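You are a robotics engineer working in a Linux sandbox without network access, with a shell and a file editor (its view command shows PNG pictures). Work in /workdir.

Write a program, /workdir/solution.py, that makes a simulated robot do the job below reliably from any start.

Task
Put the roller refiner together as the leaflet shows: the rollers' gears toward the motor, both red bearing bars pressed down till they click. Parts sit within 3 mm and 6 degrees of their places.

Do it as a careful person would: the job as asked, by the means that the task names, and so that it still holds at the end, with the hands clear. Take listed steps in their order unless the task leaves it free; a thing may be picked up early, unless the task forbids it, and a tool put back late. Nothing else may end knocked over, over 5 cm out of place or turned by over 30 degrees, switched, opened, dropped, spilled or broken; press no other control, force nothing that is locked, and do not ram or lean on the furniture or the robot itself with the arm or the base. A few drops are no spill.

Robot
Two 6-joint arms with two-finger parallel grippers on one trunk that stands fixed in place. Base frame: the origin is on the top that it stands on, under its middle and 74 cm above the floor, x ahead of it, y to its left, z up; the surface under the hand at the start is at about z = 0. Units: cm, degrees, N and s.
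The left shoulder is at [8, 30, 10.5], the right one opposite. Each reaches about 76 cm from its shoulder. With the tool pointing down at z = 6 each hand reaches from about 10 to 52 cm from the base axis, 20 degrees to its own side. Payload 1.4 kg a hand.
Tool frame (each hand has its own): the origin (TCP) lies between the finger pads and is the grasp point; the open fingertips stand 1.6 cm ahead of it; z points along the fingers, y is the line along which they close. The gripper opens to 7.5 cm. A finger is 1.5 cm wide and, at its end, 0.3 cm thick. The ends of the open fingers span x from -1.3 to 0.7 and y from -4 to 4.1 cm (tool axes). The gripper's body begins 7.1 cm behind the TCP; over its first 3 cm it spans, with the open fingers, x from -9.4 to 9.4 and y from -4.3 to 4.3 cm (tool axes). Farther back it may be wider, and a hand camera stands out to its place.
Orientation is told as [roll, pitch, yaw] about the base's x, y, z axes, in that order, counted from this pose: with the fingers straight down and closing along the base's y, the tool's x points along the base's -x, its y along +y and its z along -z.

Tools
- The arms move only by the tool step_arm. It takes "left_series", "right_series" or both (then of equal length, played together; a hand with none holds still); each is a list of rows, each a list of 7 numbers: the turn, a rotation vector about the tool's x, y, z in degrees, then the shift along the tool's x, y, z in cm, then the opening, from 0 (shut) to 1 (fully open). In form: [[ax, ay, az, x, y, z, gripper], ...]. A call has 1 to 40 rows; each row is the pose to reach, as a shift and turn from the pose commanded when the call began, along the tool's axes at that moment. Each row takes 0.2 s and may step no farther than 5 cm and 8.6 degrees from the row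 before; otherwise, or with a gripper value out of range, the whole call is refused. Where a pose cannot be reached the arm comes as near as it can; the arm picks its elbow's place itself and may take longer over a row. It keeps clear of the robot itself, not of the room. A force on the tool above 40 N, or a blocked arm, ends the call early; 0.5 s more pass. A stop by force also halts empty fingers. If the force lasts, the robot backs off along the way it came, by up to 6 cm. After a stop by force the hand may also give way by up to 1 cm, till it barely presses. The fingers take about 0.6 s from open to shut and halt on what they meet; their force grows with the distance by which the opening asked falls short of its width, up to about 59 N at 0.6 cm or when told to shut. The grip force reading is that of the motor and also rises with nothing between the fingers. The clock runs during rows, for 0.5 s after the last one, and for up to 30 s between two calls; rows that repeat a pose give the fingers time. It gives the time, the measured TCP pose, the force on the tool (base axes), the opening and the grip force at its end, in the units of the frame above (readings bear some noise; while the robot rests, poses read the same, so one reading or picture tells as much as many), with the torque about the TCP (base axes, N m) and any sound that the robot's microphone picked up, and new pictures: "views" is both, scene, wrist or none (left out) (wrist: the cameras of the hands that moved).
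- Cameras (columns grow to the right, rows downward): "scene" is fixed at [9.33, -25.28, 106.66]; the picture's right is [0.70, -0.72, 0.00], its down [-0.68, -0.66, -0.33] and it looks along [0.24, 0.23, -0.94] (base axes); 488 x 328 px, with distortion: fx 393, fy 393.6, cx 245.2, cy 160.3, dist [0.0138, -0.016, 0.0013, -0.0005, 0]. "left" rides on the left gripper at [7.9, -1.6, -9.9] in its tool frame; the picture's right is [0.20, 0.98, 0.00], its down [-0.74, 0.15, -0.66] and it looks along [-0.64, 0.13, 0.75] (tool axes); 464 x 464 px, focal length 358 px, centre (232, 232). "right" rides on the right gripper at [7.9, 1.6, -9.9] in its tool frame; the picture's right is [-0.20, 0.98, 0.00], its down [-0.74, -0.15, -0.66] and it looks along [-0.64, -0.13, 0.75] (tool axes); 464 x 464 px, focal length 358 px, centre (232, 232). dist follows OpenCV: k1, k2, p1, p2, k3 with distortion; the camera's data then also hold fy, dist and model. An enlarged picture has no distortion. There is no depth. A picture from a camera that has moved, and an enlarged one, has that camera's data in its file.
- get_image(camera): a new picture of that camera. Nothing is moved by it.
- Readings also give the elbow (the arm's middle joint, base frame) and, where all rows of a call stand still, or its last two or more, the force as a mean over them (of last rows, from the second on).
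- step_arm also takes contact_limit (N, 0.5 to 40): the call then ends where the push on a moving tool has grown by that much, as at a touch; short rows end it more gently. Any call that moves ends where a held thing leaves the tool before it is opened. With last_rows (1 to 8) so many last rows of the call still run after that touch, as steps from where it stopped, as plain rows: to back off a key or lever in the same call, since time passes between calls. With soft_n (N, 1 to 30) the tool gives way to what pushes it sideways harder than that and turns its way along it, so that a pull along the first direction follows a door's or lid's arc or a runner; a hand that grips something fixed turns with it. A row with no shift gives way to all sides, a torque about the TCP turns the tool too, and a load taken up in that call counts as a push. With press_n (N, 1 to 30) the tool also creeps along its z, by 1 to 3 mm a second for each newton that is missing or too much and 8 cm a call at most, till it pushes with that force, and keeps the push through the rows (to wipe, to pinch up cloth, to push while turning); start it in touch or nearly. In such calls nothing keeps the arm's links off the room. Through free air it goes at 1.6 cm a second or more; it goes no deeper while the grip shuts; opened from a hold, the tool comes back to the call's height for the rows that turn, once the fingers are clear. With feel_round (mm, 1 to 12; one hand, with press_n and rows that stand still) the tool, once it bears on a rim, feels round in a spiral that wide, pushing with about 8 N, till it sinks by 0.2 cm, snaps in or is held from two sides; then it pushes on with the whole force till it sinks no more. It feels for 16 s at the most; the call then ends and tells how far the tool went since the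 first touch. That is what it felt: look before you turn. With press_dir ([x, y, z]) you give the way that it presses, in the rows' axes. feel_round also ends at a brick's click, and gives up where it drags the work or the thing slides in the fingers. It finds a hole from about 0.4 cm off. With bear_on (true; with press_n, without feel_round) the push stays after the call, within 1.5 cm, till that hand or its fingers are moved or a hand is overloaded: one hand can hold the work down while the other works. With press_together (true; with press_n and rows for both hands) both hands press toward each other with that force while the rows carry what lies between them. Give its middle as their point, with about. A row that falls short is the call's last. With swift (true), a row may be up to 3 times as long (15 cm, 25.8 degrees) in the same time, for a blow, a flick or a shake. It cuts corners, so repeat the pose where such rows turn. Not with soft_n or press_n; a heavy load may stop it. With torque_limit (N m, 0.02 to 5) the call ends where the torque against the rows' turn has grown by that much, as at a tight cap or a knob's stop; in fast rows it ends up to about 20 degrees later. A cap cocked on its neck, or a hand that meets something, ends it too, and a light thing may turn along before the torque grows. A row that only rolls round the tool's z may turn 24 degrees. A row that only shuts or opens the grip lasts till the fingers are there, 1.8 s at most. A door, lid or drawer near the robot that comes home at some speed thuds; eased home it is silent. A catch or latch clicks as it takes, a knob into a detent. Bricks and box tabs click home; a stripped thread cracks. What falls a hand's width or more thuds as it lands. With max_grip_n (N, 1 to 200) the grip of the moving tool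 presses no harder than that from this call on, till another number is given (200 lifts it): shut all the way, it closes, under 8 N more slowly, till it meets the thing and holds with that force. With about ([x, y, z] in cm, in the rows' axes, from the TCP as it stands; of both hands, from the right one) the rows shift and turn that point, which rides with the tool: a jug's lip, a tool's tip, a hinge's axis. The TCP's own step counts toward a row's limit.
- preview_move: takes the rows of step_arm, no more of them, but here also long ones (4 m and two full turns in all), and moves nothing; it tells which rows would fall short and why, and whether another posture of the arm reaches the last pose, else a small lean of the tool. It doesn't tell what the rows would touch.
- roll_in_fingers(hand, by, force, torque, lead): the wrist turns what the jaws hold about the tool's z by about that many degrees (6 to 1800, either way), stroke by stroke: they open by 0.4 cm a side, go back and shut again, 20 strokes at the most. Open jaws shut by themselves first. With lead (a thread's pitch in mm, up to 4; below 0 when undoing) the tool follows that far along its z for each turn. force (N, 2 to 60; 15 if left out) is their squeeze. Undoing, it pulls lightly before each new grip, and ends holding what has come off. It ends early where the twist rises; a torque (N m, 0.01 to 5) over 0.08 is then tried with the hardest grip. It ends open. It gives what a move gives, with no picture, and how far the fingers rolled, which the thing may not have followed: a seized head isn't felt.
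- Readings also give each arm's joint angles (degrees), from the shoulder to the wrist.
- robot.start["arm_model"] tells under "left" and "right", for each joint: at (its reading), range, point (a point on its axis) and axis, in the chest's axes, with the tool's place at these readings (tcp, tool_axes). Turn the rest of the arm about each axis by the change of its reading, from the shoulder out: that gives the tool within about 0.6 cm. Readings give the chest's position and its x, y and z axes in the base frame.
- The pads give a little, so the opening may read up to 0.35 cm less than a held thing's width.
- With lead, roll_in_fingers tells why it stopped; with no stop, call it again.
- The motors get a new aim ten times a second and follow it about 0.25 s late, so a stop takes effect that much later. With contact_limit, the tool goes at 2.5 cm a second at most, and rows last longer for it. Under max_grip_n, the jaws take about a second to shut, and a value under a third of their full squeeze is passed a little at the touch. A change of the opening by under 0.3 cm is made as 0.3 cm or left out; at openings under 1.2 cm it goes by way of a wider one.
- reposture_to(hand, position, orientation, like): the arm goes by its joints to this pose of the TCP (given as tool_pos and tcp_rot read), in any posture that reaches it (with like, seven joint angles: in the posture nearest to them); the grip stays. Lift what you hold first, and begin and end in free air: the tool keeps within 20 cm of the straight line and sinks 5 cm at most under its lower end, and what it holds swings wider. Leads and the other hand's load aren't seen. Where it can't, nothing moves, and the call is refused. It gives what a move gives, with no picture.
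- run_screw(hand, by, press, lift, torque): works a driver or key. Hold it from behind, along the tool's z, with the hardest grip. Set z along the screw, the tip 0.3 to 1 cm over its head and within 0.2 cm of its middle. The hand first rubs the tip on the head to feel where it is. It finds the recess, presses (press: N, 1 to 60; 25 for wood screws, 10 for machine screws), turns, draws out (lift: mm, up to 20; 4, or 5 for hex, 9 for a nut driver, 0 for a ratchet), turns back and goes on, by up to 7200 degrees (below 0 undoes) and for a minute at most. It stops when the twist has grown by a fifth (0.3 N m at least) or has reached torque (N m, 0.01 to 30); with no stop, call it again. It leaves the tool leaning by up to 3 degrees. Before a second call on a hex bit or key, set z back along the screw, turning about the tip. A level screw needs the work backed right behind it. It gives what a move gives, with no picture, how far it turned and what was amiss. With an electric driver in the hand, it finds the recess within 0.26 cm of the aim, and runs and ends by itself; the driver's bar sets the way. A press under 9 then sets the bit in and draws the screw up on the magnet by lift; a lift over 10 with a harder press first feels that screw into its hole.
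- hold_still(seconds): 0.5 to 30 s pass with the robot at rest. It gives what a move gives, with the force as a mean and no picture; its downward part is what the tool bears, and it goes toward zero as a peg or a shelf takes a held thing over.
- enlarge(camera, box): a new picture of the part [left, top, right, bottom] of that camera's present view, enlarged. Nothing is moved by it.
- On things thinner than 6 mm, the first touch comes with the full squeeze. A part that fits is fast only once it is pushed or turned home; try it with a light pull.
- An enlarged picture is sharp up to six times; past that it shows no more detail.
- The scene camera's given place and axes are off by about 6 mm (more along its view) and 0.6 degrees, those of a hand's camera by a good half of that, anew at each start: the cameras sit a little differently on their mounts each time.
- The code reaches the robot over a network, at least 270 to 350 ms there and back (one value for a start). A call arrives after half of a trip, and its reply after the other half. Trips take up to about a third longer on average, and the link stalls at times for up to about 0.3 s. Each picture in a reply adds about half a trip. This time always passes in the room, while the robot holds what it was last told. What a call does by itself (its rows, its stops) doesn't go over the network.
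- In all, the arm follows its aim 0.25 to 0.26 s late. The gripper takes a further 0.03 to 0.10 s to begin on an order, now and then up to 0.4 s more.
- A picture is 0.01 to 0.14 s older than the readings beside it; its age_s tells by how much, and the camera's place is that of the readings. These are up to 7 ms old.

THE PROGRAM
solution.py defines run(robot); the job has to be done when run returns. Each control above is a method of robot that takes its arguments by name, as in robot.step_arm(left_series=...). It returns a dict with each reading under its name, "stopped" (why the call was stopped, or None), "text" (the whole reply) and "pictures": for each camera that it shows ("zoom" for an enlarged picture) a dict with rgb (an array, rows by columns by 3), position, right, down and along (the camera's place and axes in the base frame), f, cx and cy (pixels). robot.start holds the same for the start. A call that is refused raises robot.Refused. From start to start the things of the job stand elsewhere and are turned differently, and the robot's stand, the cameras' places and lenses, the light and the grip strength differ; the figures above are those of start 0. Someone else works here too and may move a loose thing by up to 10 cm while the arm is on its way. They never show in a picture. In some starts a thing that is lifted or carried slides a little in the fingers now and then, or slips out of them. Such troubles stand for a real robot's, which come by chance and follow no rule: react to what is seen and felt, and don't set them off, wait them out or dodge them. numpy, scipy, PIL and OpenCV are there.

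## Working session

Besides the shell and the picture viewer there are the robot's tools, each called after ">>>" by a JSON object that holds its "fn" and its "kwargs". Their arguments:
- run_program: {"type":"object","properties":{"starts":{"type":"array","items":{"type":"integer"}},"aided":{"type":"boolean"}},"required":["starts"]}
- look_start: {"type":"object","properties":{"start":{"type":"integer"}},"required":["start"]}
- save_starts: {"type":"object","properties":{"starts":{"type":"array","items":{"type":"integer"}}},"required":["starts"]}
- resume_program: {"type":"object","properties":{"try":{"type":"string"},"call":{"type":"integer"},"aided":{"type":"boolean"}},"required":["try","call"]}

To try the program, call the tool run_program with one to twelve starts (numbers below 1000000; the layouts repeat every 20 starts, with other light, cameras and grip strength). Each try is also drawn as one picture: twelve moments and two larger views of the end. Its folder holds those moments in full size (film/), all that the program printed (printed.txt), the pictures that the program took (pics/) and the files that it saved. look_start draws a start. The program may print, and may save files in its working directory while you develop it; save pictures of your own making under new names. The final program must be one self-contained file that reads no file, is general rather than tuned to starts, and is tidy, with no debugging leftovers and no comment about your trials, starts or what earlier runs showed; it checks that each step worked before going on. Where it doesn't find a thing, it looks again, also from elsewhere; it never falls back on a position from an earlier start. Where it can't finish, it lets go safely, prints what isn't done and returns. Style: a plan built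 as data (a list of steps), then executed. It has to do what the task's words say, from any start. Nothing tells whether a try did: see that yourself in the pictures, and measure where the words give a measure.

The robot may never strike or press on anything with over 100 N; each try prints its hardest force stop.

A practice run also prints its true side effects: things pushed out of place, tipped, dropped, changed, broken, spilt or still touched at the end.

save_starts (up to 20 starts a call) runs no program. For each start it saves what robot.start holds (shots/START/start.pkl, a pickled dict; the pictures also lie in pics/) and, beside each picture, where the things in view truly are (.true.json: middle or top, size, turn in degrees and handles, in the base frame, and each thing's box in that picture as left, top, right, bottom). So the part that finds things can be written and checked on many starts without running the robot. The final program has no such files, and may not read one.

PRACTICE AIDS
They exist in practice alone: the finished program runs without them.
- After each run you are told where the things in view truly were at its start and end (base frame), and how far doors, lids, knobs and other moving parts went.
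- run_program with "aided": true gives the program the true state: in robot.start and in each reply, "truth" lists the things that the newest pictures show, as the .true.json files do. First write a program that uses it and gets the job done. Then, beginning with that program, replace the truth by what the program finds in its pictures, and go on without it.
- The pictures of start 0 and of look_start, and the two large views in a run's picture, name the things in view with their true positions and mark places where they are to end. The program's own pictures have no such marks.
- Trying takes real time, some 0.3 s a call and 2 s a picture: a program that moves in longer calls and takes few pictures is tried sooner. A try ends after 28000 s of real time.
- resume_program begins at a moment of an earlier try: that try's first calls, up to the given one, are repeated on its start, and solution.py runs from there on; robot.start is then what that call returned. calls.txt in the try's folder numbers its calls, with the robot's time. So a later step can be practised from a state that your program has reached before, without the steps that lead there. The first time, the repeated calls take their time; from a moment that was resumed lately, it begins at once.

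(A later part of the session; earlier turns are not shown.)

```bash
cd /workdir; cat dev/src/30_*.py dev/src/40_*.py
```

```text
# -------------------------------------------------------------------- arms

DOWN = np.diag([-1.0, 1, -1])
LOW = np.array([-145, -55, 25, -87, -75, -117.0])
HIGH = np.array([145, 110, 160, 87, 75, 117.0])
HOME = np.array([0, 24.4, 75.9, 79.7, 0, 0])
# For each joint: how far friction keeps it from its aim, a dying shake that
# frees it, and its stiffness in N cm for each degree.
FRICTION = np.array([0.2, 0.6, 0.33, 0.28, 0.27, 0.22])
SHAKE = np.outer((-1) ** np.arange(10) * np.linspace(1, 0.1, 10), [0.4, 0.9, 0.6, 0.5, 0.5, 0.4])
STIFFNESS = np.radians([8000, 8000, 8000, 1000, 1000, 1000])
UPPER_ARM, FOREARM, WRIST, HAND = 26.4, (-6, 24.5), 7.405, (4.4, 0, 16.635)
LINKS = [(Z, (0, 0, 0)), (Y, (2, 0, 0)), (Y, (0, 0, UPPER_ARM)),
         (Y, (FOREARM[0], 0, FOREARM[1])), (X, (0, 0, WRIST)), (Z, (0, 0, 0))]
AXES = np.eye(3)[[axis for axis, _ in LINKS]]

# Balls that cover an arm: (frame, centre, radius). Frame 6 is the tool's; the
# finger's balls ride on the pad.
BALLS = ([(1, (0, 0, z), 5) for z in (7, 13.5, 20, 26.4)]
         + [(2, (-6, 0, z), 4.5) for z in (4, 11, 18, 24.5)]
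         + [(3, (0, 0, 4), 4), (3, (-6, 0, WRIST), 4.7), (5, (0, 0, 1), 3.5), (5, (0, 0, 5.5), 3.5)]
         + [(6, (x, y, -7.6), 2.9) for x in (-6.8, -2) for y in (-2.4, 2.4)]
         + [(6, (-8.5, 0, -9.5), 2.3), (6, (0, 0, -11.3), 1.8), (6, (3.7, 0, -11), 2.2)]
         + [(6, (8.4, y, -10.5), 2.2) for y in (-1.7, 1.7)])
FINGER_BALLS = [((0, 0.15, 0.8), 0.9), ((-1, 0.4, -1.2), 1.8), ((-1.2, 0.9, -4), 2),
                ((-3.8, 0.9, -4), 2), ((-1, 1.4, -6), 2), ((-4.4, 1.4, -6), 2), ((-7.8, 1.4, -6), 2)]


def frames(q):
    """The frames of the six links and the tool, from the arm's first axis."""
    T, result = np.eye(4), []
    for k, (axis, offset) in enumerate(LINKS):
        T = T @ shift(*offset) @ spin(axis, q[..., k])
        result.append(T)
    return np.stack(result + [T @ shift(*HAND)], axis=-3)


def joints(T):
    """The joint angles for tool poses; NaN where the arm is too short."""
    wrist = carry(T, [np.negative(HAND)])[..., 0, :]
    q1 = np.degrees(np.arctan2(wrist[..., Y], wrist[..., X]))
    local = spin(Z, -q1) @ T
    q5 = np.degrees(np.arcsin(np.clip(-local[..., Y, Z], -1, 1)))
    pitch = np.arctan2(local[..., X, Z], local[..., Z, Z]) % (2 * np.pi)
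    rest = spin(X, -q5) @ spin(Y, -np.degrees(pitch)) @ local
    q6 = np.degrees(np.arctan2(rest[..., Y, X], rest[..., X, X]))
    out = np.hypot(wrist[..., X], wrist[..., Y]) - 2 - WRIST * np.sin(pitch)
    up = wrist[..., Z] - WRIST * np.cos(pitch)
    lower = np.hypot(*FOREARM)
    cosine = (out ** 2 + up ** 2 - UPPER_ARM ** 2 - lower ** 2) / (2 * UPPER_ARM * lower)
    bend = np.arccos(np.where(np.abs(cosine) <= 1, cosine, np.nan))
    q2 = np.degrees(np.arctan2(out, up)
                    - np.arctan2(lower * np.sin(bend), UPPER_ARM + lower * np.cos(bend)))
    q3 = np.degrees(bend - np.arctan2(*FOREARM))
    return np.stack([q1, q2, q3, np.degrees(pitch) - q2 - q3, q5, q6], axis=-1)


def slack(q):
    """Degrees to the nearest joint limit, or to postures in which the arm would flip over."""
    wrist = frames(q)[..., 4, :3, 3]
    radius = wrist[..., X] * np.cos(np.radians(q[..., 0])) + wrist[..., Y] * np.sin(np.radians(q[..., 0]))
    return np.nan_to_num(np.minimum(np.minimum(q - LOW, HIGH - q).min(-1), 3 * (radius - 10)), nan=-99)


def camera_pose(picture):
    axes = np.c_[picture["right"], picture["down"], picture["along"]]
    return pose(Rotation.from_matrix(axes).as_matrix(), picture["position"])


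class Arm:
    """One arm. Joint angles are as the motors read them; poses are as they truly are."""

    def __init__(self, robot, name):
        self.robot, self.name = robot, name
        self.side = 1 if name == "left" else -1
        self.base = shift(6, 30 * self.side, 10.5)
        self.set_errors(np.zeros(6), np.zeros(3))
        self.load, self.hold, self.jaws, self.clicks = None, None, FULL_OPENING, 0
        self.take(robot.start)
        self.aim, self.goal, self.sag, self.way_out = self.read, self.q, np.zeros(6), None
        self.told_mount = inv(self.read) @ camera_pose(robot.start["pictures"][name])
        self.mount = self.told_mount

    def set_errors(self, offset, rest):
        """Joint offsets. The readings hide what they do to the tool's place at home, but for a rest."""
        self.offset = offset
        self.base_error = rest + (frames(HOME) - frames(HOME + offset))[-1, :3, 3]

    def take(self, reply):
        R = Rotation.from_euler("xyz", reply[self.name + "_tcp_rot"], degrees=True).as_matrix()
        self.read = pose(R @ DOWN, reply[self.name + "_tool_pos"])
        self.opening = reply[self.name + "_opening"]
        self.force = np.array(reply[self.name + "_wrist_force"])

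    @property
    def q(self):
        return joints(inv(self.base) @ self.read)

    def frames(self, q):
        return shift(*self.base_error) @ self.base @ frames(q + self.offset)

    def tool(self, q=None):
        return self.frames(self.q if q is None else q)[..., -1, :, :]

    def solve(self, T):
        return joints(inv(shift(*self.base_error) @ self.base) @ T) - self.offset

    def balls(self, q, opening=None):
        """Centres (for each posture) and radii of balls that cover the arm and its load."""
        half = (self.opening if opening is None else opening) / 2
        balls = BALLS + [(6, (x, side * (y + half), z), r)
                         for (x, y, z), r in FINGER_BALLS for side in (-1, 1)]
        if self.load:
            balls += [(6, p, 0.7) for p in carry(inv(self.hold.tool), self.load.kind.shape.spaced(1.5))]
        index, centres, radii = map(np.array, zip(*balls))
        T = self.frames(q)[..., index, :, :]
        return (T[..., :3, :3] @ centres[..., None])[..., 0] + T[..., :3, 3], radii

    def bearing(self, postures, point, force):
        """How far past postures the joints must aim for a point of the tool to bear down with a force."""
        links = self.frames(postures)
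        levers = carry(links[..., -1, :, :], [point]) - links[..., :-1, :3, 3]
        axes = (links[..., :-1, :3, :3] @ AXES[..., None])[..., 0]
        return (np.cross(levers, (0, 0, -force)) * axes).sum(-1) / STIFFNESS

    def aims(self, postures):
        """What to command for postures, so that the soft joints bear the load there."""
        if self.load:
            middle = carry(inv(self.hold.tool), [self.load.kind.shape.middle])[0]
            postures = postures + self.bearing(postures, middle, -self.load.kind.weight)
        return self.base @ frames(postures + self.sag)[..., -1, :, :]

    def resync(self, q):
        """Gives the arm an absolute aim, so that the rows count from a known pose."""
        self.aim, self.goal = self.aims(q), q
        angles = Rotation.from_matrix(self.aim[:3, :3] @ DOWN).as_euler("xyz", degrees=True)
        self.take(self.robot.reposture_to(hand=self.name, position=self.aim[:3, 3].tolist(),
                                          orientation=angles.tolist()))

    def follow(self, postures):
        """Commands one posture for each row; raises Setback where the arm was stopped."""
        self.send(self.aims(np.array(postures)))

    def send(self, aims):
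        before = np.concatenate([[self.aim], aims[:-1]])
        counts = np.int32(np.max(np.array(apart(before, aims)) / [[4.5], [7.5]], axis=0)) + 1
        aims = np.concatenate([between(A, B, np.arange(1, n + 1) / n) for A, B, n in zip(before, aims, counts)])
        for first in range(0, len(aims), 40):
            steps = inv(self.aim) @ aims[first:first + 40]
            rows = np.c_[turn_of(steps), steps[:, :3, 3], np.full(len(steps), self.jaws / FULL_OPENING)]
            reply = self.robot.step_arm(views="none", **{self.name + "_series": rows.tolist()})
            self.take(reply)
            self.clicks += any(line.startswith("heard") and ("snap" in line or "click" in line)
                               for line in reply["text"].splitlines())
            if reply["stopped"] or "out of reach" in reply["text"]:
                self.aim, self.goal = self.read, self.q
                raise Setback(f"the {self.name} arm was stopped: {reply['stopped'] or 'out of reach'}")
            self.aim = aims[first:first + 40][-1]

    def sweep(self, waypoints, speed=3.0):
        """Goes through postures on straight lines in joint space, easing in and out."""
        waypoints = np.vstack([self.goal, waypoints])
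        dense = np.vstack([np.linspace(a, b, 60) for a, b in zip(waypoints, waypoints[1:])])
        tools = frames(dense)[:, -1]
        distance, angle = apart(tools[:-1], tools[1:])
        travelled = np.r_[0, np.cumsum(np.maximum(distance, angle / 2.2))]
        marks = [0.0]
        while marks[-1] < travelled[-1]:
            marks.append(marks[-1] + min(speed, 0.7 + 0.6 * min(marks[-1], travelled[-1] - marks[-1])))
        self.goal = waypoints[-1]
        self.follow(np.stack([np.interp(marks[1:] or marks, travelled, q) for q in dense.T], axis=1))

    def approach(self, T, step=0.4):
        """Goes straight to a pose, leading each joint by what its friction takes."""
        start = self.tool(self.goal)
        distance, angle = apart(start, T)
        count = int(max(distance, angle / 3) / step) + 2
        path = self.solve(between(start, T, np.linspace(0, 1, count + 1)))
        if slack(path).min() < -2:
            raise Setback(f"the {self.name} arm doesn't reach there")
        self.goal = path[-1]
        self.follow(path[1:] + FRICTION * np.clip((path[-1] - path[0]) / 0.15, -1, 1))

    def settle(self, T, tolerance):
        """Brings the tool to a pose in free air, and learns how far the joints sag there."""
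        self.approach(T, 0.6)
        for gain in (0.9, 0.7, 0.5, 0.4, 0.4):
            self.follow(self.goal + SHAKE)
            self.sag += gain * np.clip(self.goal - self.q, -4 * gain, 4 * gain)
            distance, angle = apart(self.tool(), T)
            if norm((self.tool() - T)[:2, 3]) < tolerance and max(distance, angle / 3) < 2 * tolerance:
                return
            if gain < 0.7 and distance > 0.5 + tolerance:
                raise Setback(f"the {self.name} arm falls short")

    def relax(self):
        """Aims at where the arm is, so that it no longer pushes on anything."""
        self.sag, self.goal = np.zeros(6), self.q
        self.follow([self.goal] * 2)

    def push(self, force):
        """Builds up a downward force at the fingertips, and lets off again."""
        share = np.r_[np.minimum(np.arange(1, 16) / 12, 1), np.linspace(0.8, 0, 5)]
        self.follow(self.goal + np.outer(share, self.bearing(self.goal, (0, 0, TIP), force)))

    def withdraw(self):
        """Leaves a tight place by the way that was noted on going in, as far as the joints allow."""
        if self.way_out is not None:
            way = between(self.tool(self.goal), self.way_out, np.linspace(0, 1, 11))
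            self.approach(way[np.cumprod(slack(self.solve(way[1:])) > -1).sum()], 0.8)
            self.way_out = None

    def set_jaws(self, opening):
        self.jaws = float(np.clip(opening, 0, FULL_OPENING))
        self.send(np.array([self.aim] * 3))

    def grips(self, width):
        """Whether the shut fingers stand as they would on something of that width."""
        return max(width - 0.45, 0.08) < self.opening < width + 0.35

    def solids(self):
        """The (shape, pose) list of the hand and its load."""
        load = [(self.load.kind.shape, self.tool() @ inv(self.hold.tool))] if self.load else []
        return hand(self.tool(), self.opening) + load


# ------------------------------------------------------------------ vision

IMAGE, FOCAL, LAST_ROW = 464, 358.1, 380
BRIGHT_PAINTS = ("red", "blue", "brass")


def hidden_by(solids, eye, points, grow=-0.004):
    hidden = np.zeros(len(points), bool)
    for shape, T in solids:
        back = inv(T)
        hidden |= shape.hides(carry(back, [eye])[0], carry(back, points), grow)
    return hidden


def sample(image, pixels):
    return cv2.remap(image, np.ascontiguousarray(pixels, np.float32), None, cv2.INTER_LINEAR)


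def slopes(image, blur):
    """Gradients with doubled angles, so that those of the colours add up."""
    image = cv2.GaussianBlur(image, (0, 0), blur)
    gx, gy = (cv2.Sobel(image, cv2.CV_32F, *order, scale=blur / 8) for order in ((1, 0), (0, 1)))
    return np.dstack([(gx * gx - gy * gy).sum(2), 2 * (gx * gy).sum(2)])


def free_pixels(mount, opening):
    """A picture that is 1 where the hand doesn't hide the room from its own camera."""
    free = np.ones((IMAGE, IMAGE), np.float32)
    free[LAST_ROW:] = 0
    for shape, T in hand(inv(mount), opening)[:2]:
        for corners in shape.solids:
            local = carry(T, corners)
            pixels = np.int32(local[:, :2] / local[:, 2:] * FOCAL + IMAGE / 2)
            cv2.fillConvexPoly(free, cv2.convexHull(pixels), 0)
    return cv2.erode(free, np.ones((9, 9)), borderValue=0)


@dataclass
class Outline:
    """Points on the edges of a model, as a picture should show them."""
    points: np.ndarray
    pixels: np.ndarray
    normals: np.ndarray
    weight: np.ndarray
    paint: np.ndarray
    rim: np.ndarray

    def __getitem__(self, which):
        return Outline(*(value[which] for value in vars(self).values()))


class Eye:
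    """A hand's camera in one posture, and what it has in sight past the fingers and other blinds."""
    focal, centre = FOCAL, np.full(2, (IMAGE - 1) / 2)

    def __init__(self, arm, q, blinds=()):
        self.arm, self.q, self.opening, self.blinds = arm, q, arm.opening, list(blinds)
        self.place(arm.tool(q) @ arm.mount)

    def place(self, camera):
        self.camera, self.tool = camera, camera @ inv(self.arm.mount)
        self.fingers = hand(self.tool, self.opening)[:2]

    def pixels(self, points):
        local = (points - self.camera[:3, 3]) @ self.camera[:3, :3]
        return self.centre + self.focal * local[..., :2] / np.maximum(local[..., 2:], 0.01)

    def rays(self, pixels):
        local = np.insert((pixels - self.centre) / self.focal, 2, 1, axis=-1)
        return unit(local @ self.camera[:3, :3].T)

    def shows(self, points, others=()):
        pixels = self.pixels(points)
        shown = ((pixels > 3) & (pixels < (IMAGE - 4, LAST_ROW))).all(1)
        shown[shown] = ~hidden_by(self.fingers + self.blinds + list(others), self.camera[:3, 3], points[shown])
        return shown

    def outline(self, shape, T, others=(), most=900):
        eye = self.camera[:3, 3]
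        k, rim, length = shape.edges_seen(carry(inv(T), [eye])[0], most)
        points = carry(T, shape.points[k])
        pixels = self.pixels(points)
        along = (self.pixels(points + 0.01 * shape.along[k] @ T[:3, :3].T) - pixels) / 0.01
        weight = length * norm(along, axis=1)
        outline = Outline(points, pixels, unit(along[:, ::-1] * (-1, 1)), weight, shape.paint[k], rim)
        return outline[self.shows(points, others)]

    def rates(self, outline, centre):
        """How far each point moves across its edge as the model turns about a centre or shifts."""
        local = (outline.points - self.camera[:3, 3]) @ self.camera[:3, :3]
        inward = -(outline.normals * local[:, :2]).sum(1) / local[:, 2]
        rate = (self.focal / local[:, 2:] * np.c_[outline.normals, inward]) @ self.camera[:3, :3].T
        return np.c_[np.radians(np.cross(outline.points - centre, rate)), rate]

    def doubt(self, shape, T, centre, others):
        """The covariance of a model's turn about a centre and its shift, were it fitted from here."""
        outline = self.outline(shape, T, others, 250)
        rates = self.rates(outline, centre)
        return np.linalg.inv(rates.T * outline.weight @ rates / 50 + np.diag([0.1] * 3 + [1] * 3))


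class View(Eye):
    """A picture from a hand's camera. It may slip by some pixels against other pictures."""

    def __init__(self, arm, picture, blinds=()):
        super().__init__(arm, joints(inv(arm.base) @ camera_pose(picture) @ inv(arm.told_mount)), blinds)
        self.focal, self.centre = picture["f"], np.array([picture["cx"], picture["cy"]]) - 0.5
        self.rgb, self.log = picture["rgb"], np.log(np.float32(picture["rgb"]) + 20)
        self.cache, self.slip = {}, 1.5
        self.update()

    def update(self):
        """Places the camera by the arm's present calibration."""
        self.place(self.arm.tool(self.q) @ self.arm.mount)
        self.free = free_pixels(self.arm.mount, self.opening)

    def paint(self, name):
        """For each pixel, how surely it has that paint."""
        if name not in self.cache:
            r, g, b = np.moveaxis(np.log(cv2.GaussianBlur(np.float32(self.rgb), (0, 0), 0.8) + 6), 2, 0)
            if name == "steel":
                # Steel is only a little cooler than the table; the fingers are a neutral grey.
                grey = np.median((b - r)[200:LAST_ROW][self.free[200:LAST_ROW] == 0])
                pale = (np.abs(r - g) < 0.17) & (b - g < 0.25) & (g > 4.2)
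                table = np.median(np.r_[(b - r)[pale & (self.free > 0)], grey])
                excess = np.where(pale, 3 * (b - r - np.clip(table, grey - 0.08, grey - 0.03) - 0.045), -1)
            else:
                excess = {"red": r - g - 0.5, "blue": np.minimum(b - g - 0.22, b - r - 0.35),
                          "green": np.minimum(g - r - 0.15, g - b + 0.05),
                          "brass": np.minimum(np.minimum(g - b - 0.38, r - g + 0.05), g - r + 0.65)}[name]
            self.cache[name] = np.float32(np.clip(0.5 + 5 * excess, 0, 1))
        return self.cache[name]

    def bears_out(self, outline, pixels):
        """How well the colours near some pixels (points x any x 2) suit the outline's paints."""
        suits = np.ones(pixels.shape[:2])
        for name in set(outline.paint) & set(BRIGHT_PAINTS):
            own = outline.paint == name
            suits[own] = sample(self.near_paint(name), pixels[own])
        return suits

    def near_paint(self, name):
        if ("near", name) not in self.cache:
            self.cache["near", name] = cv2.dilate(self.paint(name), np.ones((7, 7)))
        return self.cache["near", name]

    def edges_near(self, outline, reach, blur):
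        """Offsets and strengths of the picture's best edges across each point of an outline."""
        if blur not in self.cache:
            self.cache[blur] = slopes(self.log, blur)
        step, (nx, ny) = 0.7 * blur, outline.normals.T[..., None]
        offsets = np.arange(-int(reach / step) - 2, int(reach / step) + 3) * step
        line = outline.pixels[:, None] + offsets[:, None] * outline.normals[:, None]
        aside = 2 * blur * np.stack([-ny, nx], axis=-1)
        slope = sum(sample(self.cache[blur], line + k * aside) for k in (-1, 0, 1)) / 3
        slope = np.sqrt(np.maximum(slope[..., 0] * (nx * nx - ny * ny) + slope[..., 1] * 2 * nx * ny, 0))
        a, b, c = slope[:, :-2], slope[:, 1:-1], slope[:, 2:]
        peak = np.where((b > a) & (b >= c), b, 0)
        at = offsets[1:-1] + step * np.clip(0.5 * (a - c) / np.minimum(a - 2 * b + c, -1e-9), -0.5, 0.5)
        strength = peak ** 2 / (peak ** 2 + 0.02 ** 2) * (0.6 + 0.4 * peak / (peak + 0.15))
        strength *= 0.1 + 0.9 * self.bears_out(outline, line[:, 1:-1])
        best = np.argsort(-strength * np.exp(-0.5 * (at / reach) ** 2), axis=1)[:, :4]
        return np.take_along_axis(at, best, 1), np.take_along_axis(strength, best, 1)

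    def edge_maps(self):
        """At half size: for 12 directions, how much more of an edge there is than nearby; the paints."""
        if "maps" not in self.cache:
            slope = slopes(cv2.resize(self.log, None, fx=0.5, fy=0.5, interpolation=cv2.INTER_AREA), 0.7)
            maps = []
            for angle in np.arange(12) * np.pi / 6:
                edge = np.maximum(2 * slope @ np.float32([np.cos(angle), np.sin(angle)]) - norm(slope, axis=2), 0)
                edge = cv2.GaussianBlur(edge / (edge + 0.03 ** 2), (0, 0), 1)
                maps.append(edge - 0.7 * cv2.blur(edge, (21, 21)))
            maps += [0.3 * (self.near_paint(name)[::2, ::2] - 1) for name in BRIGHT_PAINTS]
            self.cache["maps"] = np.array(maps)
        return self.cache["maps"]

    def search(self, shape, poses, reach, others=()):
        """Slides each pose over the picture by up to `reach` pixels; the best come first."""
        half, found = int(reach / 2), []
        maps = np.pad(self.edge_maps(), ((0, 0), (half, half), (half, half)))
        windows = np.lib.stride_tricks.sliding_window_view(maps, (2 * half + 1,) * 2, axis=(1, 2))
        for T in poses:
            outline = self.outline(shape, T, others, 300)
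            if len(outline.weight) < 10:
                continue
            direction = np.round(np.arctan2(*outline.normals.T[::-1]) * 12 / np.pi).astype(int) % 12
            column, row = np.round(outline.pixels.T / 2 - 0.25).astype(int)
            gains = windows[direction, row, column]
            for k, name in enumerate(BRIGHT_PAINTS):
                own = outline.paint == name
                gains[own] += windows[12 + k, row[own], column[own]]
            scores = np.tensordot(outline.weight.astype(np.float32), gains, 1)
            best = np.array(np.unravel_index(scores.argmax(), scores.shape))[::-1]
            middle = outline.pixels.mean(0)
            swing = np.degrees(np.cross(*self.rays(np.array([middle, middle + 2 * (best - half)]))))
            moved = nudge(T, np.r_[swing, 0, 0, 0], self.camera[:3, 3])
            found.append((scores.max() / np.sqrt(outline.weight.sum()), moved))
        return sorted(found, key=lambda entry: -entry[0])


def mosaic(views, image_of, points):
    """The mean of the views' images at a grid of points, and how many views show each."""
    total = count = 0
    for view in views:
        pixels = view.pixels(points)
        free = sample(view.free, pixels)
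        total, count = total + free * sample(image_of(view), pixels), count + free
    return total / (count + 1e-6), count


def grid(x, y, step, height):
    xs, ys = np.meshgrid(np.arange(*x, step), np.arange(*y, step), indexing="ij")
    return np.dstack([xs, ys, np.full(xs.shape, height)])


def match(at, strength, expected, sigma):
    """Where each point's edge most likely is, and how surely there is one."""
    likely = strength * np.exp(-0.5 * ((at - expected[:, None]) / sigma) ** 2)
    total = likely.sum(1)
    return (likely * at).sum(1) / (total + 1e-9), total / (total + 0.25)


@dataclass
class Fit:
    """A pose, how much of its outline the pictures bear out, and that outline's pixels."""
    pose: np.ndarray
    score: float = 0.0
    length: float = 0.0
    information: np.ndarray = None

    @property
    def worth(self):
        return (self.score - 0.1) * np.sqrt(self.length) if self.length > 150 else -np.inf


def leeway(angles, shifts, frame=np.eye(4)):
    """How far a pose may be off, about and along the axes of a frame."""
    return np.kron(np.eye(2), frame[:3, :3]) * np.r_[np.broadcast_to(angles, 3), np.broadcast_to(shifts, 3)]


def track(views, shape, T, freedom, others=(), reach=8, outline=View.outline):
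    """Fits a model's edges to the pictures, from a pose that is a few pixels off.

    Where there are several pictures, each may slip a little against the others.
    """
    start, centre, x = T, carry(T, [shape.middle])[0], np.zeros(6 + 2 * len(views))
    slips = np.diag(np.repeat([view.slip * (len(views) > 1) for view in views], 2)).reshape(len(views), 2, -1)
    for reach in np.geomspace(reach, 2, int(np.log2(reach)) + 1):
        blur, rows = 0.8 if reach < 6 else 1.5, []
        for view, slip in zip(views, slips):
            seen = outline(view, shape, T, others)
            if len(seen.weight) > 5:
                seen.pixels += slip @ x[6:]
                rates = view.rates(seen, carry(T, [shape.middle])[0]) @ freedom
                rows.append((*view.edges_near(seen, reach + 4, blur), seen.weight,
                             np.c_[rates, seen.normals @ slip]))
        if not rows:
            return Fit(start)
        (at, strength, weight, rates), last = map(np.concatenate, zip(*rows)), x
        for sigma in np.geomspace(0.6 * reach, max(0.2 * reach, 0.7), 8):
            goal, sure = match(at, strength, rates @ (x - last), sigma)
            weighted = rates.T * weight * sure / (30 * sigma ** 2)
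            x = np.linalg.solve(weighted @ rates + np.eye(len(x)), weighted @ (goal + rates @ last))
        T = nudge(start, freedom @ x[:6], centre)
    found = [match(at, strength, rates @ (x - last) + aside, 0.7)[1] for aside in (0, -3.5, 3.5)]
    score = weight @ (found[0] - (found[1] + found[2]) / 2) / weight.sum()
    return Fit(T, score, weight.sum(), weighted @ rates)


def sight(view, shape, guesses, reach, freedom, others=()):
    """A shape as one picture shows it, from guesses that are up to `reach` pixels off."""
    found = [T for _, T in view.search(shape, guesses, reach, others)[:2]]
    return max((track([view], shape, T, freedom, others, 16) for T in [guesses[0]] + found),
               key=lambda fit: fit.worth)
```

```bash
cd /workdir; cat dev/src/50_*.py dev/src/55_*.py dev/src/60_*.py
```

```text
# ------------------------------------------------------------- calibration

REFINER, BOARD = refiner_shape(), board_shape()


def calibrate_mount(arm, views):
    """Only the fingers stay sharp in the mean of many pictures; they show how the camera sits."""
    def rims(view, shape, T, others):
        outline = view.outline(shape, T, others, 3000)
        return outline[outline.rim & (carry(inv(T), outline.points)[:, Z] > -5.8)]

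    mean = copy.copy(views[0])
    mean.log, mean.cache, mean.fingers = np.mean([view.log for view in views], axis=0), {}, []
    fingers = Shape([(corners + (0, side * mean.opening / 2, 0), "black")
                     for side in FINGERS for corners in FINGERS[side].solids], gap=0.08)
    fit = track([mean], fingers, arm.tool(mean.q), leeway(0.4, 0.3), reach=16, outline=rims)
    if fit.score < 0.4:
        raise Setback(f"the {arm.name} camera doesn't show its fingers")
    arm.mount = inv(fit.pose) @ mean.camera


def find_board(views):
    """Roughly where the refiner stands: it is the bare patch in the middle of the green board."""
    points = grid((-10, 80), (-80, 60), 1, BOARD_TOP)
    green, count = mosaic(views, lambda view: view.paint("green"), points)
    green = np.pad((green - 0.5) * np.minimum(count, 1), 45)
    best, near = (-np.inf, None), grid((-45, 46), (-45, 46), 1, 0)
    for yaw in np.arange(-90, 90, 2):
        x, y = np.abs(np.moveaxis(near @ spin(Z, yaw)[:3, :2], 2, 0))
        pattern = np.select([(x < 9) & (y < 10), (x < 14) & (y < 38), (x < 19) & (y < 43)], [-1, 1, -1])
        scores = cv2.matchTemplate(green, pattern.astype(np.float32), cv2.TM_CCORR)
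        if scores.max() > best[0]:
            best = scores.max(), shift(*points[np.unravel_index(scores.argmax(), scores.shape)]) @ spin(Z, yaw)
    if best[0] < 400:
        raise Setback("the green board isn't in sight")
    return [best[1] @ spin(Z, yaw) @ shift(*-BOARD.middle[:2]) for yaw in (0, 180)]


def sight_refiner(view, T, reach, others=()):
    turns = np.array([0, -4, 4, -8, 8][:1 + 2 * (reach // 30)])
    return sight(view, REFINER, T @ spin(Z, turns), reach, leeway(3, 1), others)


def calibrate(arms, sightings, refiner):
    """Finds the joints' offsets that make all views agree; gives the refiner's pose."""
    def apply(x):
        for arm, own in zip(arms, x[3:].reshape(2, 9)):
            arm.set_errors(own[:6], own[6:])
        return shift(x[0], x[1]) @ refiner @ spin(Z, x[2])

    def misfit(x):
        T, errors = apply(x), []
        for view, seen in sightings:
            error = inv(T) @ view.arm.tool(view.q) @ view.arm.mount @ seen
            errors += [turn_of(error) / 0.3, (carry(error, [REFINER.middle])[0] - REFINER.middle) / 0.12]
        return np.concatenate(errors + [x[3:] / np.tile([0.5, 0.3, 0.8, 3, 2, 2.5, 0.2, 0.2, 0.15], 2)])

    return apply(least_squares(misfit, np.zeros(21), loss="soft_l1").x)


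def find_leaflet(views, refiner):
    """The middle of the leaflet's foot, or None: only on its own plane do the views of its print agree."""
    face = carry(spin(Y, LEAFLET_LEAN - 90), grid((0, 30), (-36, 36), 0.6, 0))
    prints, best, found = [], 300, None
    for view in views:
        grey = view.log.mean(2)
        detail = cv2.GaussianBlur(grey, (0, 0), 3) - cv2.GaussianBlur(grey, (0, 0), 9)
        prints.append((view, np.tanh(10 * detail) * cv2.erode(view.free, np.ones((21, 21)))))
    for x, yaw in itertools.product(np.arange(16, 30, 0.6), np.arange(-12, 13, 2)):
        foot = refiner @ shift(x=x) @ spin(Z, yaw)
        seen = np.array([sample(image, view.pixels(carry(foot, face))) for view, image in prints])
        agreement = (seen.sum(0) ** 2 - (seen ** 2).sum(0)) / (np.count_nonzero(seen, axis=0) + 1)
        windows = np.convolve(agreement.sum(0), np.ones(70), "same")
        if windows.max() > best:
            best, found = windows.max(), foot @ shift(y=face[0, windows.argmax(), Y])
    return found


# ------------------------------------------------------------------- parts

@dataclass(eq=False)
class Grip:
    """The tool's pose in a part's frame, the width between the pads, and how much it is shunned."""
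    tool: np.ndarray
    width: float
    cost: float = 0.0


def grips(width, closing, approach, points, cost=0.0, pitches=(-35, -20, 0, 20, 35)):
    """Grips whose pads meet the part at (x, y, z, extra cost), leaning about the closing line."""
    axes = [np.c_[np.cross(y, approach), y, approach] for y in (np.array(closing), -np.array(closing))]
    return [Grip(pose(R, point) @ spin(Y, pitch) @ shift(z=PAD - TIP), width, cost + extra)
            for *point, extra in points for R in axes for pitch in pitches]


@dataclass(eq=False)
class Kind:
    """What is known of a kind of part.

    paint, patch, patch_size: its telling colour, and where and how wide that is on it.
    rests: how it may lie, each with the turn after which it looks the same.
    alike: the turns that leave it as it is.
    gates: the heights over its seat at which it is about to enter something.
    play: how far beside and above its seat it may be seen and still count as in it.
    """
    name: str
    shape: Shape
    weight: float
    paint: str
    patch: tuple
    patch_size: float
    rests: list
    alike: np.ndarray
    gates: tuple
    play: tuple
    grips: list


ALONG_X, ALONG_Y, ALONG_Z, FROM_ABOVE = (1, 0, 0), (0, 1, 0), (0, 0, 1), (0, 0, -1)
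END_FOR_END = spin(Z, np.array([0, 180]))
PAN = Kind(
    "pan", pan_shape(), 1.4, "steel", (0, 0, 0.8), 8, [(np.eye(4), 180)], END_FOR_END, (7.3, 1.0), (0.2, 0.35),
    grips(0.1, ALONG_X, FROM_ABOVE, [(8.45, y, 1.2, abs(y) / 3) for y in (0, -1.5, 1.5)])
    + grips(0.1, ALONG_Y, FROM_ABOVE, [(x, 3.62, 1, 1) for x in (0, -4, 4)]))
ROLLER = Kind(
    "roller", roller_shape(), 4.2, "brass", (5.5, 0, 0), 3, [(np.eye(4), 360)],
    spin(X, np.arange(0, 360, 7.5)), (4.9, 3.4), (0.35, 0.35),
    grips(4, ALONG_Y, FROM_ABOVE, [(x, 0, 0, abs(x - 0.4) / 2) for x in (0.4, -0.6, 1.4)]))
BAR = Kind(
    "bar", bar_shape(), 0.3, "red", (0, 0, 0.3), 10,
    [(spin(X, 90), 360), (np.eye(4), 180), (spin(X, 180), 180)], END_FOR_END, (3.1,), (0.35, 0.9),
    grips(1.2, ALONG_Y, FROM_ABOVE, [(x, 0, 0.6, abs(x)) for x in (0, -1.2, 1.2)])
    + grips(1.1, ALONG_Z, ALONG_Y, [(x, -0.2, 0.55, abs(x) / 8) for x in (-2.05, 2.05, -5.8, 5.8)])
    + grips(1.2, ALONG_Y, ALONG_Z, [(x, 0, 0.45, 1) for x in (-2.05, 2.05, -5.8, 5.8)]))
HOPPER = Kind(
    "hopper", hopper_shape(), 0.5, "blue", (0, 0, 2.2), 6,
    [(np.eye(4), 180), (spin(Y, 63), 360), (spin(Y, 180), 180), (spin(X, 80), 360)],
    END_FOR_END, (2.0,), (0.35, 0.3),
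    grips(5.4, ALONG_X, FROM_ABOVE, [(0, y, 3.4, abs(y) / 2) for y in (0, -1.2, 1.2)])
    + grips(0.3, ALONG_Y, FROM_ABOVE, [(x, 3.35, 3.6, 1.5) for x in (0, -1.2, 1.2)],
            pitches=(-50, -35, -20, 0, 20, 35, 50))
    + grips(0.3, ALONG_X, FROM_ABOVE, [(2.55, y, 3.5, 1.5) for y in (0, -1.8, 1.8)])
    + grips(7, ALONG_Y, ALONG_X, [(-1.7, 0, 3.2, 2)], pitches=np.arange(-75, 76, 15))
    + grips(5.4, ALONG_X, ALONG_Y, [(0, -2.2, 3.4, 2)]))
CHUTE = Kind(
    "chute", chute_shape(), 1.0, "steel", (0.3, 0, 0.7), 6,
    [(spin(Y, -21), 360), (np.eye(4), 360), (spin(Y, 137), 360), (spin(Y, 180), 360)],
    np.eye(4)[None], (2.3,), (0.35, 0.3),
    grips(0.2, ALONG_Y, FROM_ABOVE, [(x, y, z, extra) for y in (-3.65, 3.65) for x, z, extra in
                                     ((-1.3, 2.1, 0.3), (1.6, 1.3, 0), (0.3, 2.3, 0.6), (2.3, 0.6, 0.3))],
          pitches=(-50, -35, -20, 0, 20, 35, 50)))

# Shut fingertips just over the middle of a bar.
PRESSES = [grip for closing in (ALONG_X, ALONG_Y) for grip in grips(0, closing, FROM_ABOVE, [(0, 0, 2.2, 0)])]


@dataclass(eq=False)
class Part:
    """One part. Its pose is None while it is lost or in a hand; its seat is set once it sits.

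    last: where it was when it got lost; tries: how often it was offered up since it was picked.
    """
    kind: Kind
    pose: np.ndarray = None
    seat: np.ndarray = None
    last: np.ndarray = None
    tries: int = 0


def patches(kind, views, points, taken):
    """The places on a grid that have the most of a kind's paint around them, one by one."""
    paint, count = mosaic(views, lambda view: view.paint(kind.paint), points)
    paint *= np.minimum(count, 1)
    for shape, T in taken:
        level = points * (1, 1, 0) + carry(T, [shape.middle]) * (0, 0, 1)
        paint[shape.distance(carry(inv(T), level), 1) < 0.7] = 0
    step = points[1, 0, X] - points[0, 0, X]
    amount = cv2.GaussianBlur(paint, (0, 0), 0.35 * kind.patch_size / step)
    while amount.max() > 0.04:
        place = points[np.unravel_index(amount.argmax(), amount.shape)]
        amount[norm(points - place, axis=-1) < 1.5 + 0.5 * kind.patch_size] = 0
        yield place


def recognise(kind, place, floor, views, others):
    """The best fit of a part that rests at about a height, with its patch of paint near a place."""
    def is_new(fit):
        return all(apart(fit.pose, T, shape.middle)[0] > 1 for shape, T in others if shape is kind.shape)

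    def merit(view):
        eye = view.camera[:3, 3]
        shown = view.shows(place + box((-3, 0, 3), (-3, 0, 3), [0]) * kind.shape.radius / 5, others)
        return shown.mean() ** 2 * (eye[Z] - place[Z]) / norm(eye - place) ** 2

    views = [view for view in sorted(views, key=merit, reverse=True)[:4] if merit(view) > 0.002]
    fits = []
    for view in views[:2]:
        scale = view.focal / norm(view.camera[:3, 3] - place)
        step = min(np.degrees(9 / (scale * kind.shape.radius)), 15)
        for rest, period in kind.rests:
            lift = floor - carry(rest, kind.shape.corners)[:, Z].min()
            patch = carry(rest, [kind.patch])[0]
            poses = (shift(*place[:2], lift) @ spin(Z, np.arange(0, period, step)) @ shift(*-patch[:2]) @ rest)
            for _, T in view.search(kind.shape, poses, 3.5 * scale, others)[:3]:
                fits.append(track([view], kind.shape, T, leeway((6, 6, 5), 1), others))
    fits = [track(views, kind.shape, fit.pose, leeway(4, 0.6), others)
            for fit in sorted(fits, key=lambda fit: -fit.worth)[:8]]
    return max(filter(is_new, fits), key=lambda fit: fit.worth, default=Fit(np.eye(4)))


# ---------------------------------------------------------------- the cell

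TABLE = Shape([(box((-15, 80), (-100, 70), (-20, 0)), "table")], gap=20)
POLE = Shape([(lathe(Z, (0, 0), [(0, 4.5), (7, 4.5)], 12), "black"),
              (lathe(Z, (0, 0), [(7, 3), (90, 3)], 8), "black")], gap=1)
MOUNTS = Shape([(solid, "black") for y in (-30, 30) for solid in (
    lathe(Z, (6, y), [(0, 5), (14, 5)], 12), box((2.2, 9.8), (y - 10.2, y + 10.2), (0, 0.6)))], gap=1)
# The room that the leaflet takes up behind its foot, where its place is known and where it isn't.
LEAFLET, BACKDROP = (Shape([(prism(Y, (-y, y), [(-1.2, -1), (13.6, 28), (40, 28), (40, -1)]), "paper")], gap=2)
                     for y in (25, 40))
ENVELOPE = Shape([(box((-5.2, 5.2), (-7, 7), (0, PIN_TOP)), "cream"),
                  (box((-6, 12.2), (-11.3, 10), (0, 8.3)), "cream")], gap=2)
LOOSE_TOP = 6.3
PARKED = np.array([35, -25, 95, 70, 0, 0.0])
LINK_BALLS = 12


class Cell:
    """The robot's surroundings, as far as they are known, and safe ways through them."""

    def __init__(self, robot):
        self.robot, self.random = robot, np.random.default_rng(0)
        self.arms = [Arm(robot, "left"), Arm(robot, "right")]
        self.refiner, self.leaflet = None, (BACKDROP, shift(x=45))
        self.parts, self.shunned = [], collections.Counter()

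    def other(self, arm):
        return self.arms[arm is self.arms[0]]

    def holder(self):
        return next((arm for arm in self.arms if arm.load), None)

    def seated(self, seat):
        return next((part for part in self.parts if part.seat is seat), None)

    def lying(self, without=None):
        return [(part.kind.shape, part.pose) for part in self.parts
                if part is not without and part.pose is not None]

    def scenery(self, without=None):
        """What may hide a part from a camera."""
        return ([(REFINER, self.refiner), (BOARD, shift(z=-0.3) @ self.refiner),
                 (POLE, np.eye(4)), (MOUNTS, np.eye(4))] + self.lying(without))

    def obstacles(self, without=None):
        """What a hand must not touch. The supports lie a little low, as the fingertips may graze them."""
        return self.scenery(without) + [(TABLE, shift(z=-0.3)), self.leaflet]

    def zones(self):
        """What an arm keeps out of when it travels."""
        if self.refiner is None:
            return [(TABLE, shift(z=12.5)), self.leaflet]
        tall = [(shape, T) for shape, T in self.lying() if carry(T, shape.corners)[:, Z].max() > LOOSE_TOP]
        return [(TABLE, shift(z=LOOSE_TOP)), self.leaflet, (ENVELOPE, self.refiner)] + tall

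    def gaps(self, arm, postures, only_links=False):
        """For each posture, the gap from the arm to each thing that it must not touch, itself included."""
        centres, radii = arm.balls(postures)
        last = LINK_BALLS if only_links else len(radii)
        spans = norm(centres[:, LINK_BALLS:, None] - centres[:, None, :4], axis=-1) - radii[:4]
        columns = [spans.min(2) - radii[LINK_BALLS:], (MOUNTS.distance(centres, 8) - radii)[:, 4:last]]
        columns += [(shape.distance(carry(inv(T), centres), 8) - radii)[:, 2:last]
                    for shape, T in self.zones() + [(TABLE, np.eye(4)), (POLE, np.eye(4))]]
        return np.stack([column.min(1) for column in columns], axis=1)

    def route(self, arm, goal, margin=2.5):
        """Postures that lead to a goal. The margin may be less only near both ends."""
        others, other_radii = self.other(arm).balls(self.other(arm).q)

        def gaps(postures):
            centres, radii = arm.balls(postures)
            spans = (cdist(centres.reshape(-1, 3), others) - other_radii).min(1)
            return np.c_[self.gaps(arm, postures), (spans.reshape(centres.shape[:2]) - radii).min(1)]

        def free(postures):
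            away = cdist(arm.tool(postures)[:, :3, 3], end_tools)
            needed = np.minimum((end_gaps + 0.3 * away[..., None]).min(1), margin) - 0.2
            return (gaps(postures) > needed).all(1) & (slack(postures) >= min(slack(ends).min(), 0) - 1)

        def open_way(a, b):
            return free(np.linspace(a, b, int(np.abs(a - b).max() / 1.5) + 2)).all()

        if slack(goal) < 0:
            raise NoWay(f"the {arm.name} arm doesn't reach there")
        ends = np.array([arm.q, goal])
        end_gaps, end_tools = gaps(ends), arm.tool(ends)[:, :3, 3]
        if open_way(*ends):
            return ends[1:]
        for count in (150, 600, 1200):
            mix = self.random.choice([0, 0, 0.3, 0.5, 0.7, 1, 1], (count, 1))
            scatter = self.random.normal(size=(count, 6)) * self.random.choice([3, 6, 12, 30], (count, 1))
            nodes = ends[0] + mix * (ends[1] - ends[0]) + scatter + [0, -5, 0, 0, 0, 0]
            nodes = np.vstack([ends, nodes[free(nodes)]])
            lengths = cdist(nodes, nodes, w=[1, 1, 1, 0.5, 0.5, 0.2]) ** 1.2 + 15
            checked = {}
            while len(checked) < count:
                before = dijkstra(lengths, indices=1, return_predecessors=True)[1]
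                if before[0] < 0:
                    break
                chain = [0]
                while chain[-1] != 1:
                    chain.append(before[chain[-1]])
                for a, b in zip(chain, chain[1:]):
                    if (a, b) not in checked:
                        checked[a, b] = open_way(nodes[a], nodes[b])
                    if not checked[a, b]:
                        lengths[a, b] = lengths[b, a] = 0
                        break
                else:
                    return nodes[chain[1:]]
        raise NoWay(f"the {arm.name} arm finds no free way")

    def travel(self, arm, goal):
        arm.sweep(self.route(arm, goal))

    def park(self, arm):
        goal = PARKED * [arm.side, 1, 1, 1, 1, 1]
        if np.abs(arm.q - goal).max() > 3:
            self.travel(arm, goal)

    def viewpoints(self, arm, target, distances, count, slant=0.5, spread=1):
        """Safe postures in which the camera sees a point beside the fingers."""
        def basis(z, hint):
            x = unit(np.cross(hint, z))
            return np.stack([x, np.cross(z, x), z], axis=-1)

        random = self.random
        line = unit(np.c_[random.normal(size=(count, 2)) * slant, -np.ones(count)])
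        ray = unit((0, -0.34, 1) + spread * random.uniform(-1, 1, (count, 3)) * (0.25, 0.08, 0))
        R = basis(line, random.normal(size=(count, 3))) @ np.swapaxes(basis(ray, (0, 1, 0)), 1, 2)
        postures = arm.solve(pose(R, target - line * random.uniform(*distances, (count, 1))) @ inv(arm.mount))
        postures = postures[slack(postures) > 2][:count // 20]
        return postures[self.gaps(arm, postures).min(1) > 3] if len(postures) else postures

    def in_sight(self, arm, postures, points):
        """For each posture, which points the camera sees well, past the fingers."""
        cameras = arm.tool(postures) @ arm.mount
        local = carry(inv(cameras), points)
        pixels = local[..., :2] / np.maximum(local[..., 2:], 1) * FOCAL + IMAGE / 2
        free = sample(cv2.erode(free_pixels(arm.mount, arm.opening), np.ones((13, 13)), borderValue=0), pixels)
        distance = norm(local, axis=-1)
        steep = cameras[:, None, Z, 3] - points[:, Z] > 0.6 * distance
        seen = (free > 0.5) & (local[..., 2] > 5) & steep & (distance < 56)
        walls = [(POLE, np.eye(4)), (MOUNTS, np.eye(4))]
        walls += [] if self.refiner is None else [(ENVELOPE, self.refiner)]
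        for row, camera in zip(seen, cameras):
            row[row] = ~hidden_by(walls, camera[:3, 3], points[row])
        return seen

    def picture(self, arm):
        other = self.other(arm)
        return View(arm, self.robot.get_image(camera=arm.name)["pictures"][arm.name], hand(other.tool(), other.opening))

    def picture_from(self, arm, posture):
        """A list of the one view from there; it is empty where the arm finds no way."""
        try:
            self.travel(arm, posture)
        except NoWay:
            return []
        return [self.picture(arm)]

    def look_at(self, arm, target, distances, count):
        """Views of a point from postures that differ as much as they can."""
        self.park(self.other(arm))
        postures = self.viewpoints(arm, target, distances, 5000)
        if not len(postures):
            return []
        chosen, views = [postures[cdist(postures, [arm.q]).argmin()]], []
        while len(chosen) < count:
            chosen.append(postures[cdist(postures, chosen).min(1).argmax()])
        while chosen:
            views += self.picture_from(arm, chosen.pop(cdist(chosen, [arm.q]).argmin()))
        return views

    def watch(self, holder, tools, shape, T):
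        """Takes the other arm, clear of the holder's way, to where it adds most to the holder's view.

        Gives a list of that arm, which is empty where it finds no such place.
        """
        def cost(q):
            other = sureness(Eye(arm, q, hand(tools[0], holder.opening)))
            return np.diag(np.linalg.inv(own + other)) @ weights

        def sureness(eye):
            return np.linalg.inv(eye.doubt(shape, T, centre, self.scenery())
                                 + eye.doubt(REFINER, self.refiner, centre, self.lying() + [(shape, T)]))

        arm, centre, path = self.other(holder), carry(T, [shape.middle])[0], holder.solve(tools)
        own, weights = sureness(Eye(holder, path[0])), [0.003, 0.003, 0.008, 1, 1, 0.3]
        others, other_radii = holder.balls(path)
        for count, margin in ((40000, 4), (150000, 3)):
            postures = self.viewpoints(arm, centre - (0, 0, 1.5), (19, 36), count, slant=1, spread=1.6)
            centres, radii = arm.balls(postures)
            free = [(cdist(own_balls, others.reshape(-1, 3)) - np.tile(other_radii, len(path))
                     - radii[:, None]).min() > margin for own_balls in centres]
            for q in sorted(postures[np.array(free, bool)][:120], key=cost)[:6]:
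                with contextlib.suppress(NoWay):
                    self.travel(arm, q)
                    return [arm]
        return []

    def scan(self, points, times):
        """Takes pictures until each point was seen so many times, as far as the arms can."""
        views, wanted = [], np.full(len(points), times)
        for arm in sorted(self.arms, key=lambda arm: -arm.side * points[:, Y].mean()):
            own = (points[:, Y] * arm.side >= 0) & (wanted > 0)
            if own.sum() <= len(points) / 10:
                continue
            self.park(self.other(arm))
            targets = points[own][self.random.choice(own.sum(), 24)]
            postures = np.vstack([self.viewpoints(arm, target, (28, 45), 1000) for target in targets])
            if not len(postures):
                continue
            seen = self.in_sight(arm, postures, points) & (points[:, Y] * arm.side > -8)
            eyes = (arm.tool(postures) @ arm.mount)[:, :3, 3]
            while True:
                worth = seen @ wanted ** 2 / (1 + np.abs(postures - arm.q).max(1) / 400)
                best = np.argmax(worth)
                if worth[best] < min(5, len(points) / 10):
                    break
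                for view in self.picture_from(arm, postures[best]):
                    views.append(view)
                    wanted = np.maximum(wanted - seen[best], 0)
                seen[norm(eyes - eyes[best], axis=1) < 7] = False
        return views


def work_area():
    """Points on the table where parts may lie."""
    points = box(np.arange(2, 60, 4), np.arange(-66, 48, 4), [1])
    reach = np.hypot(points[:, X] - 6, np.abs(points[:, Y]) - 30)
    return points[(reach > 9) & (reach < 62) & (POLE.distance(points) > 2)]
```

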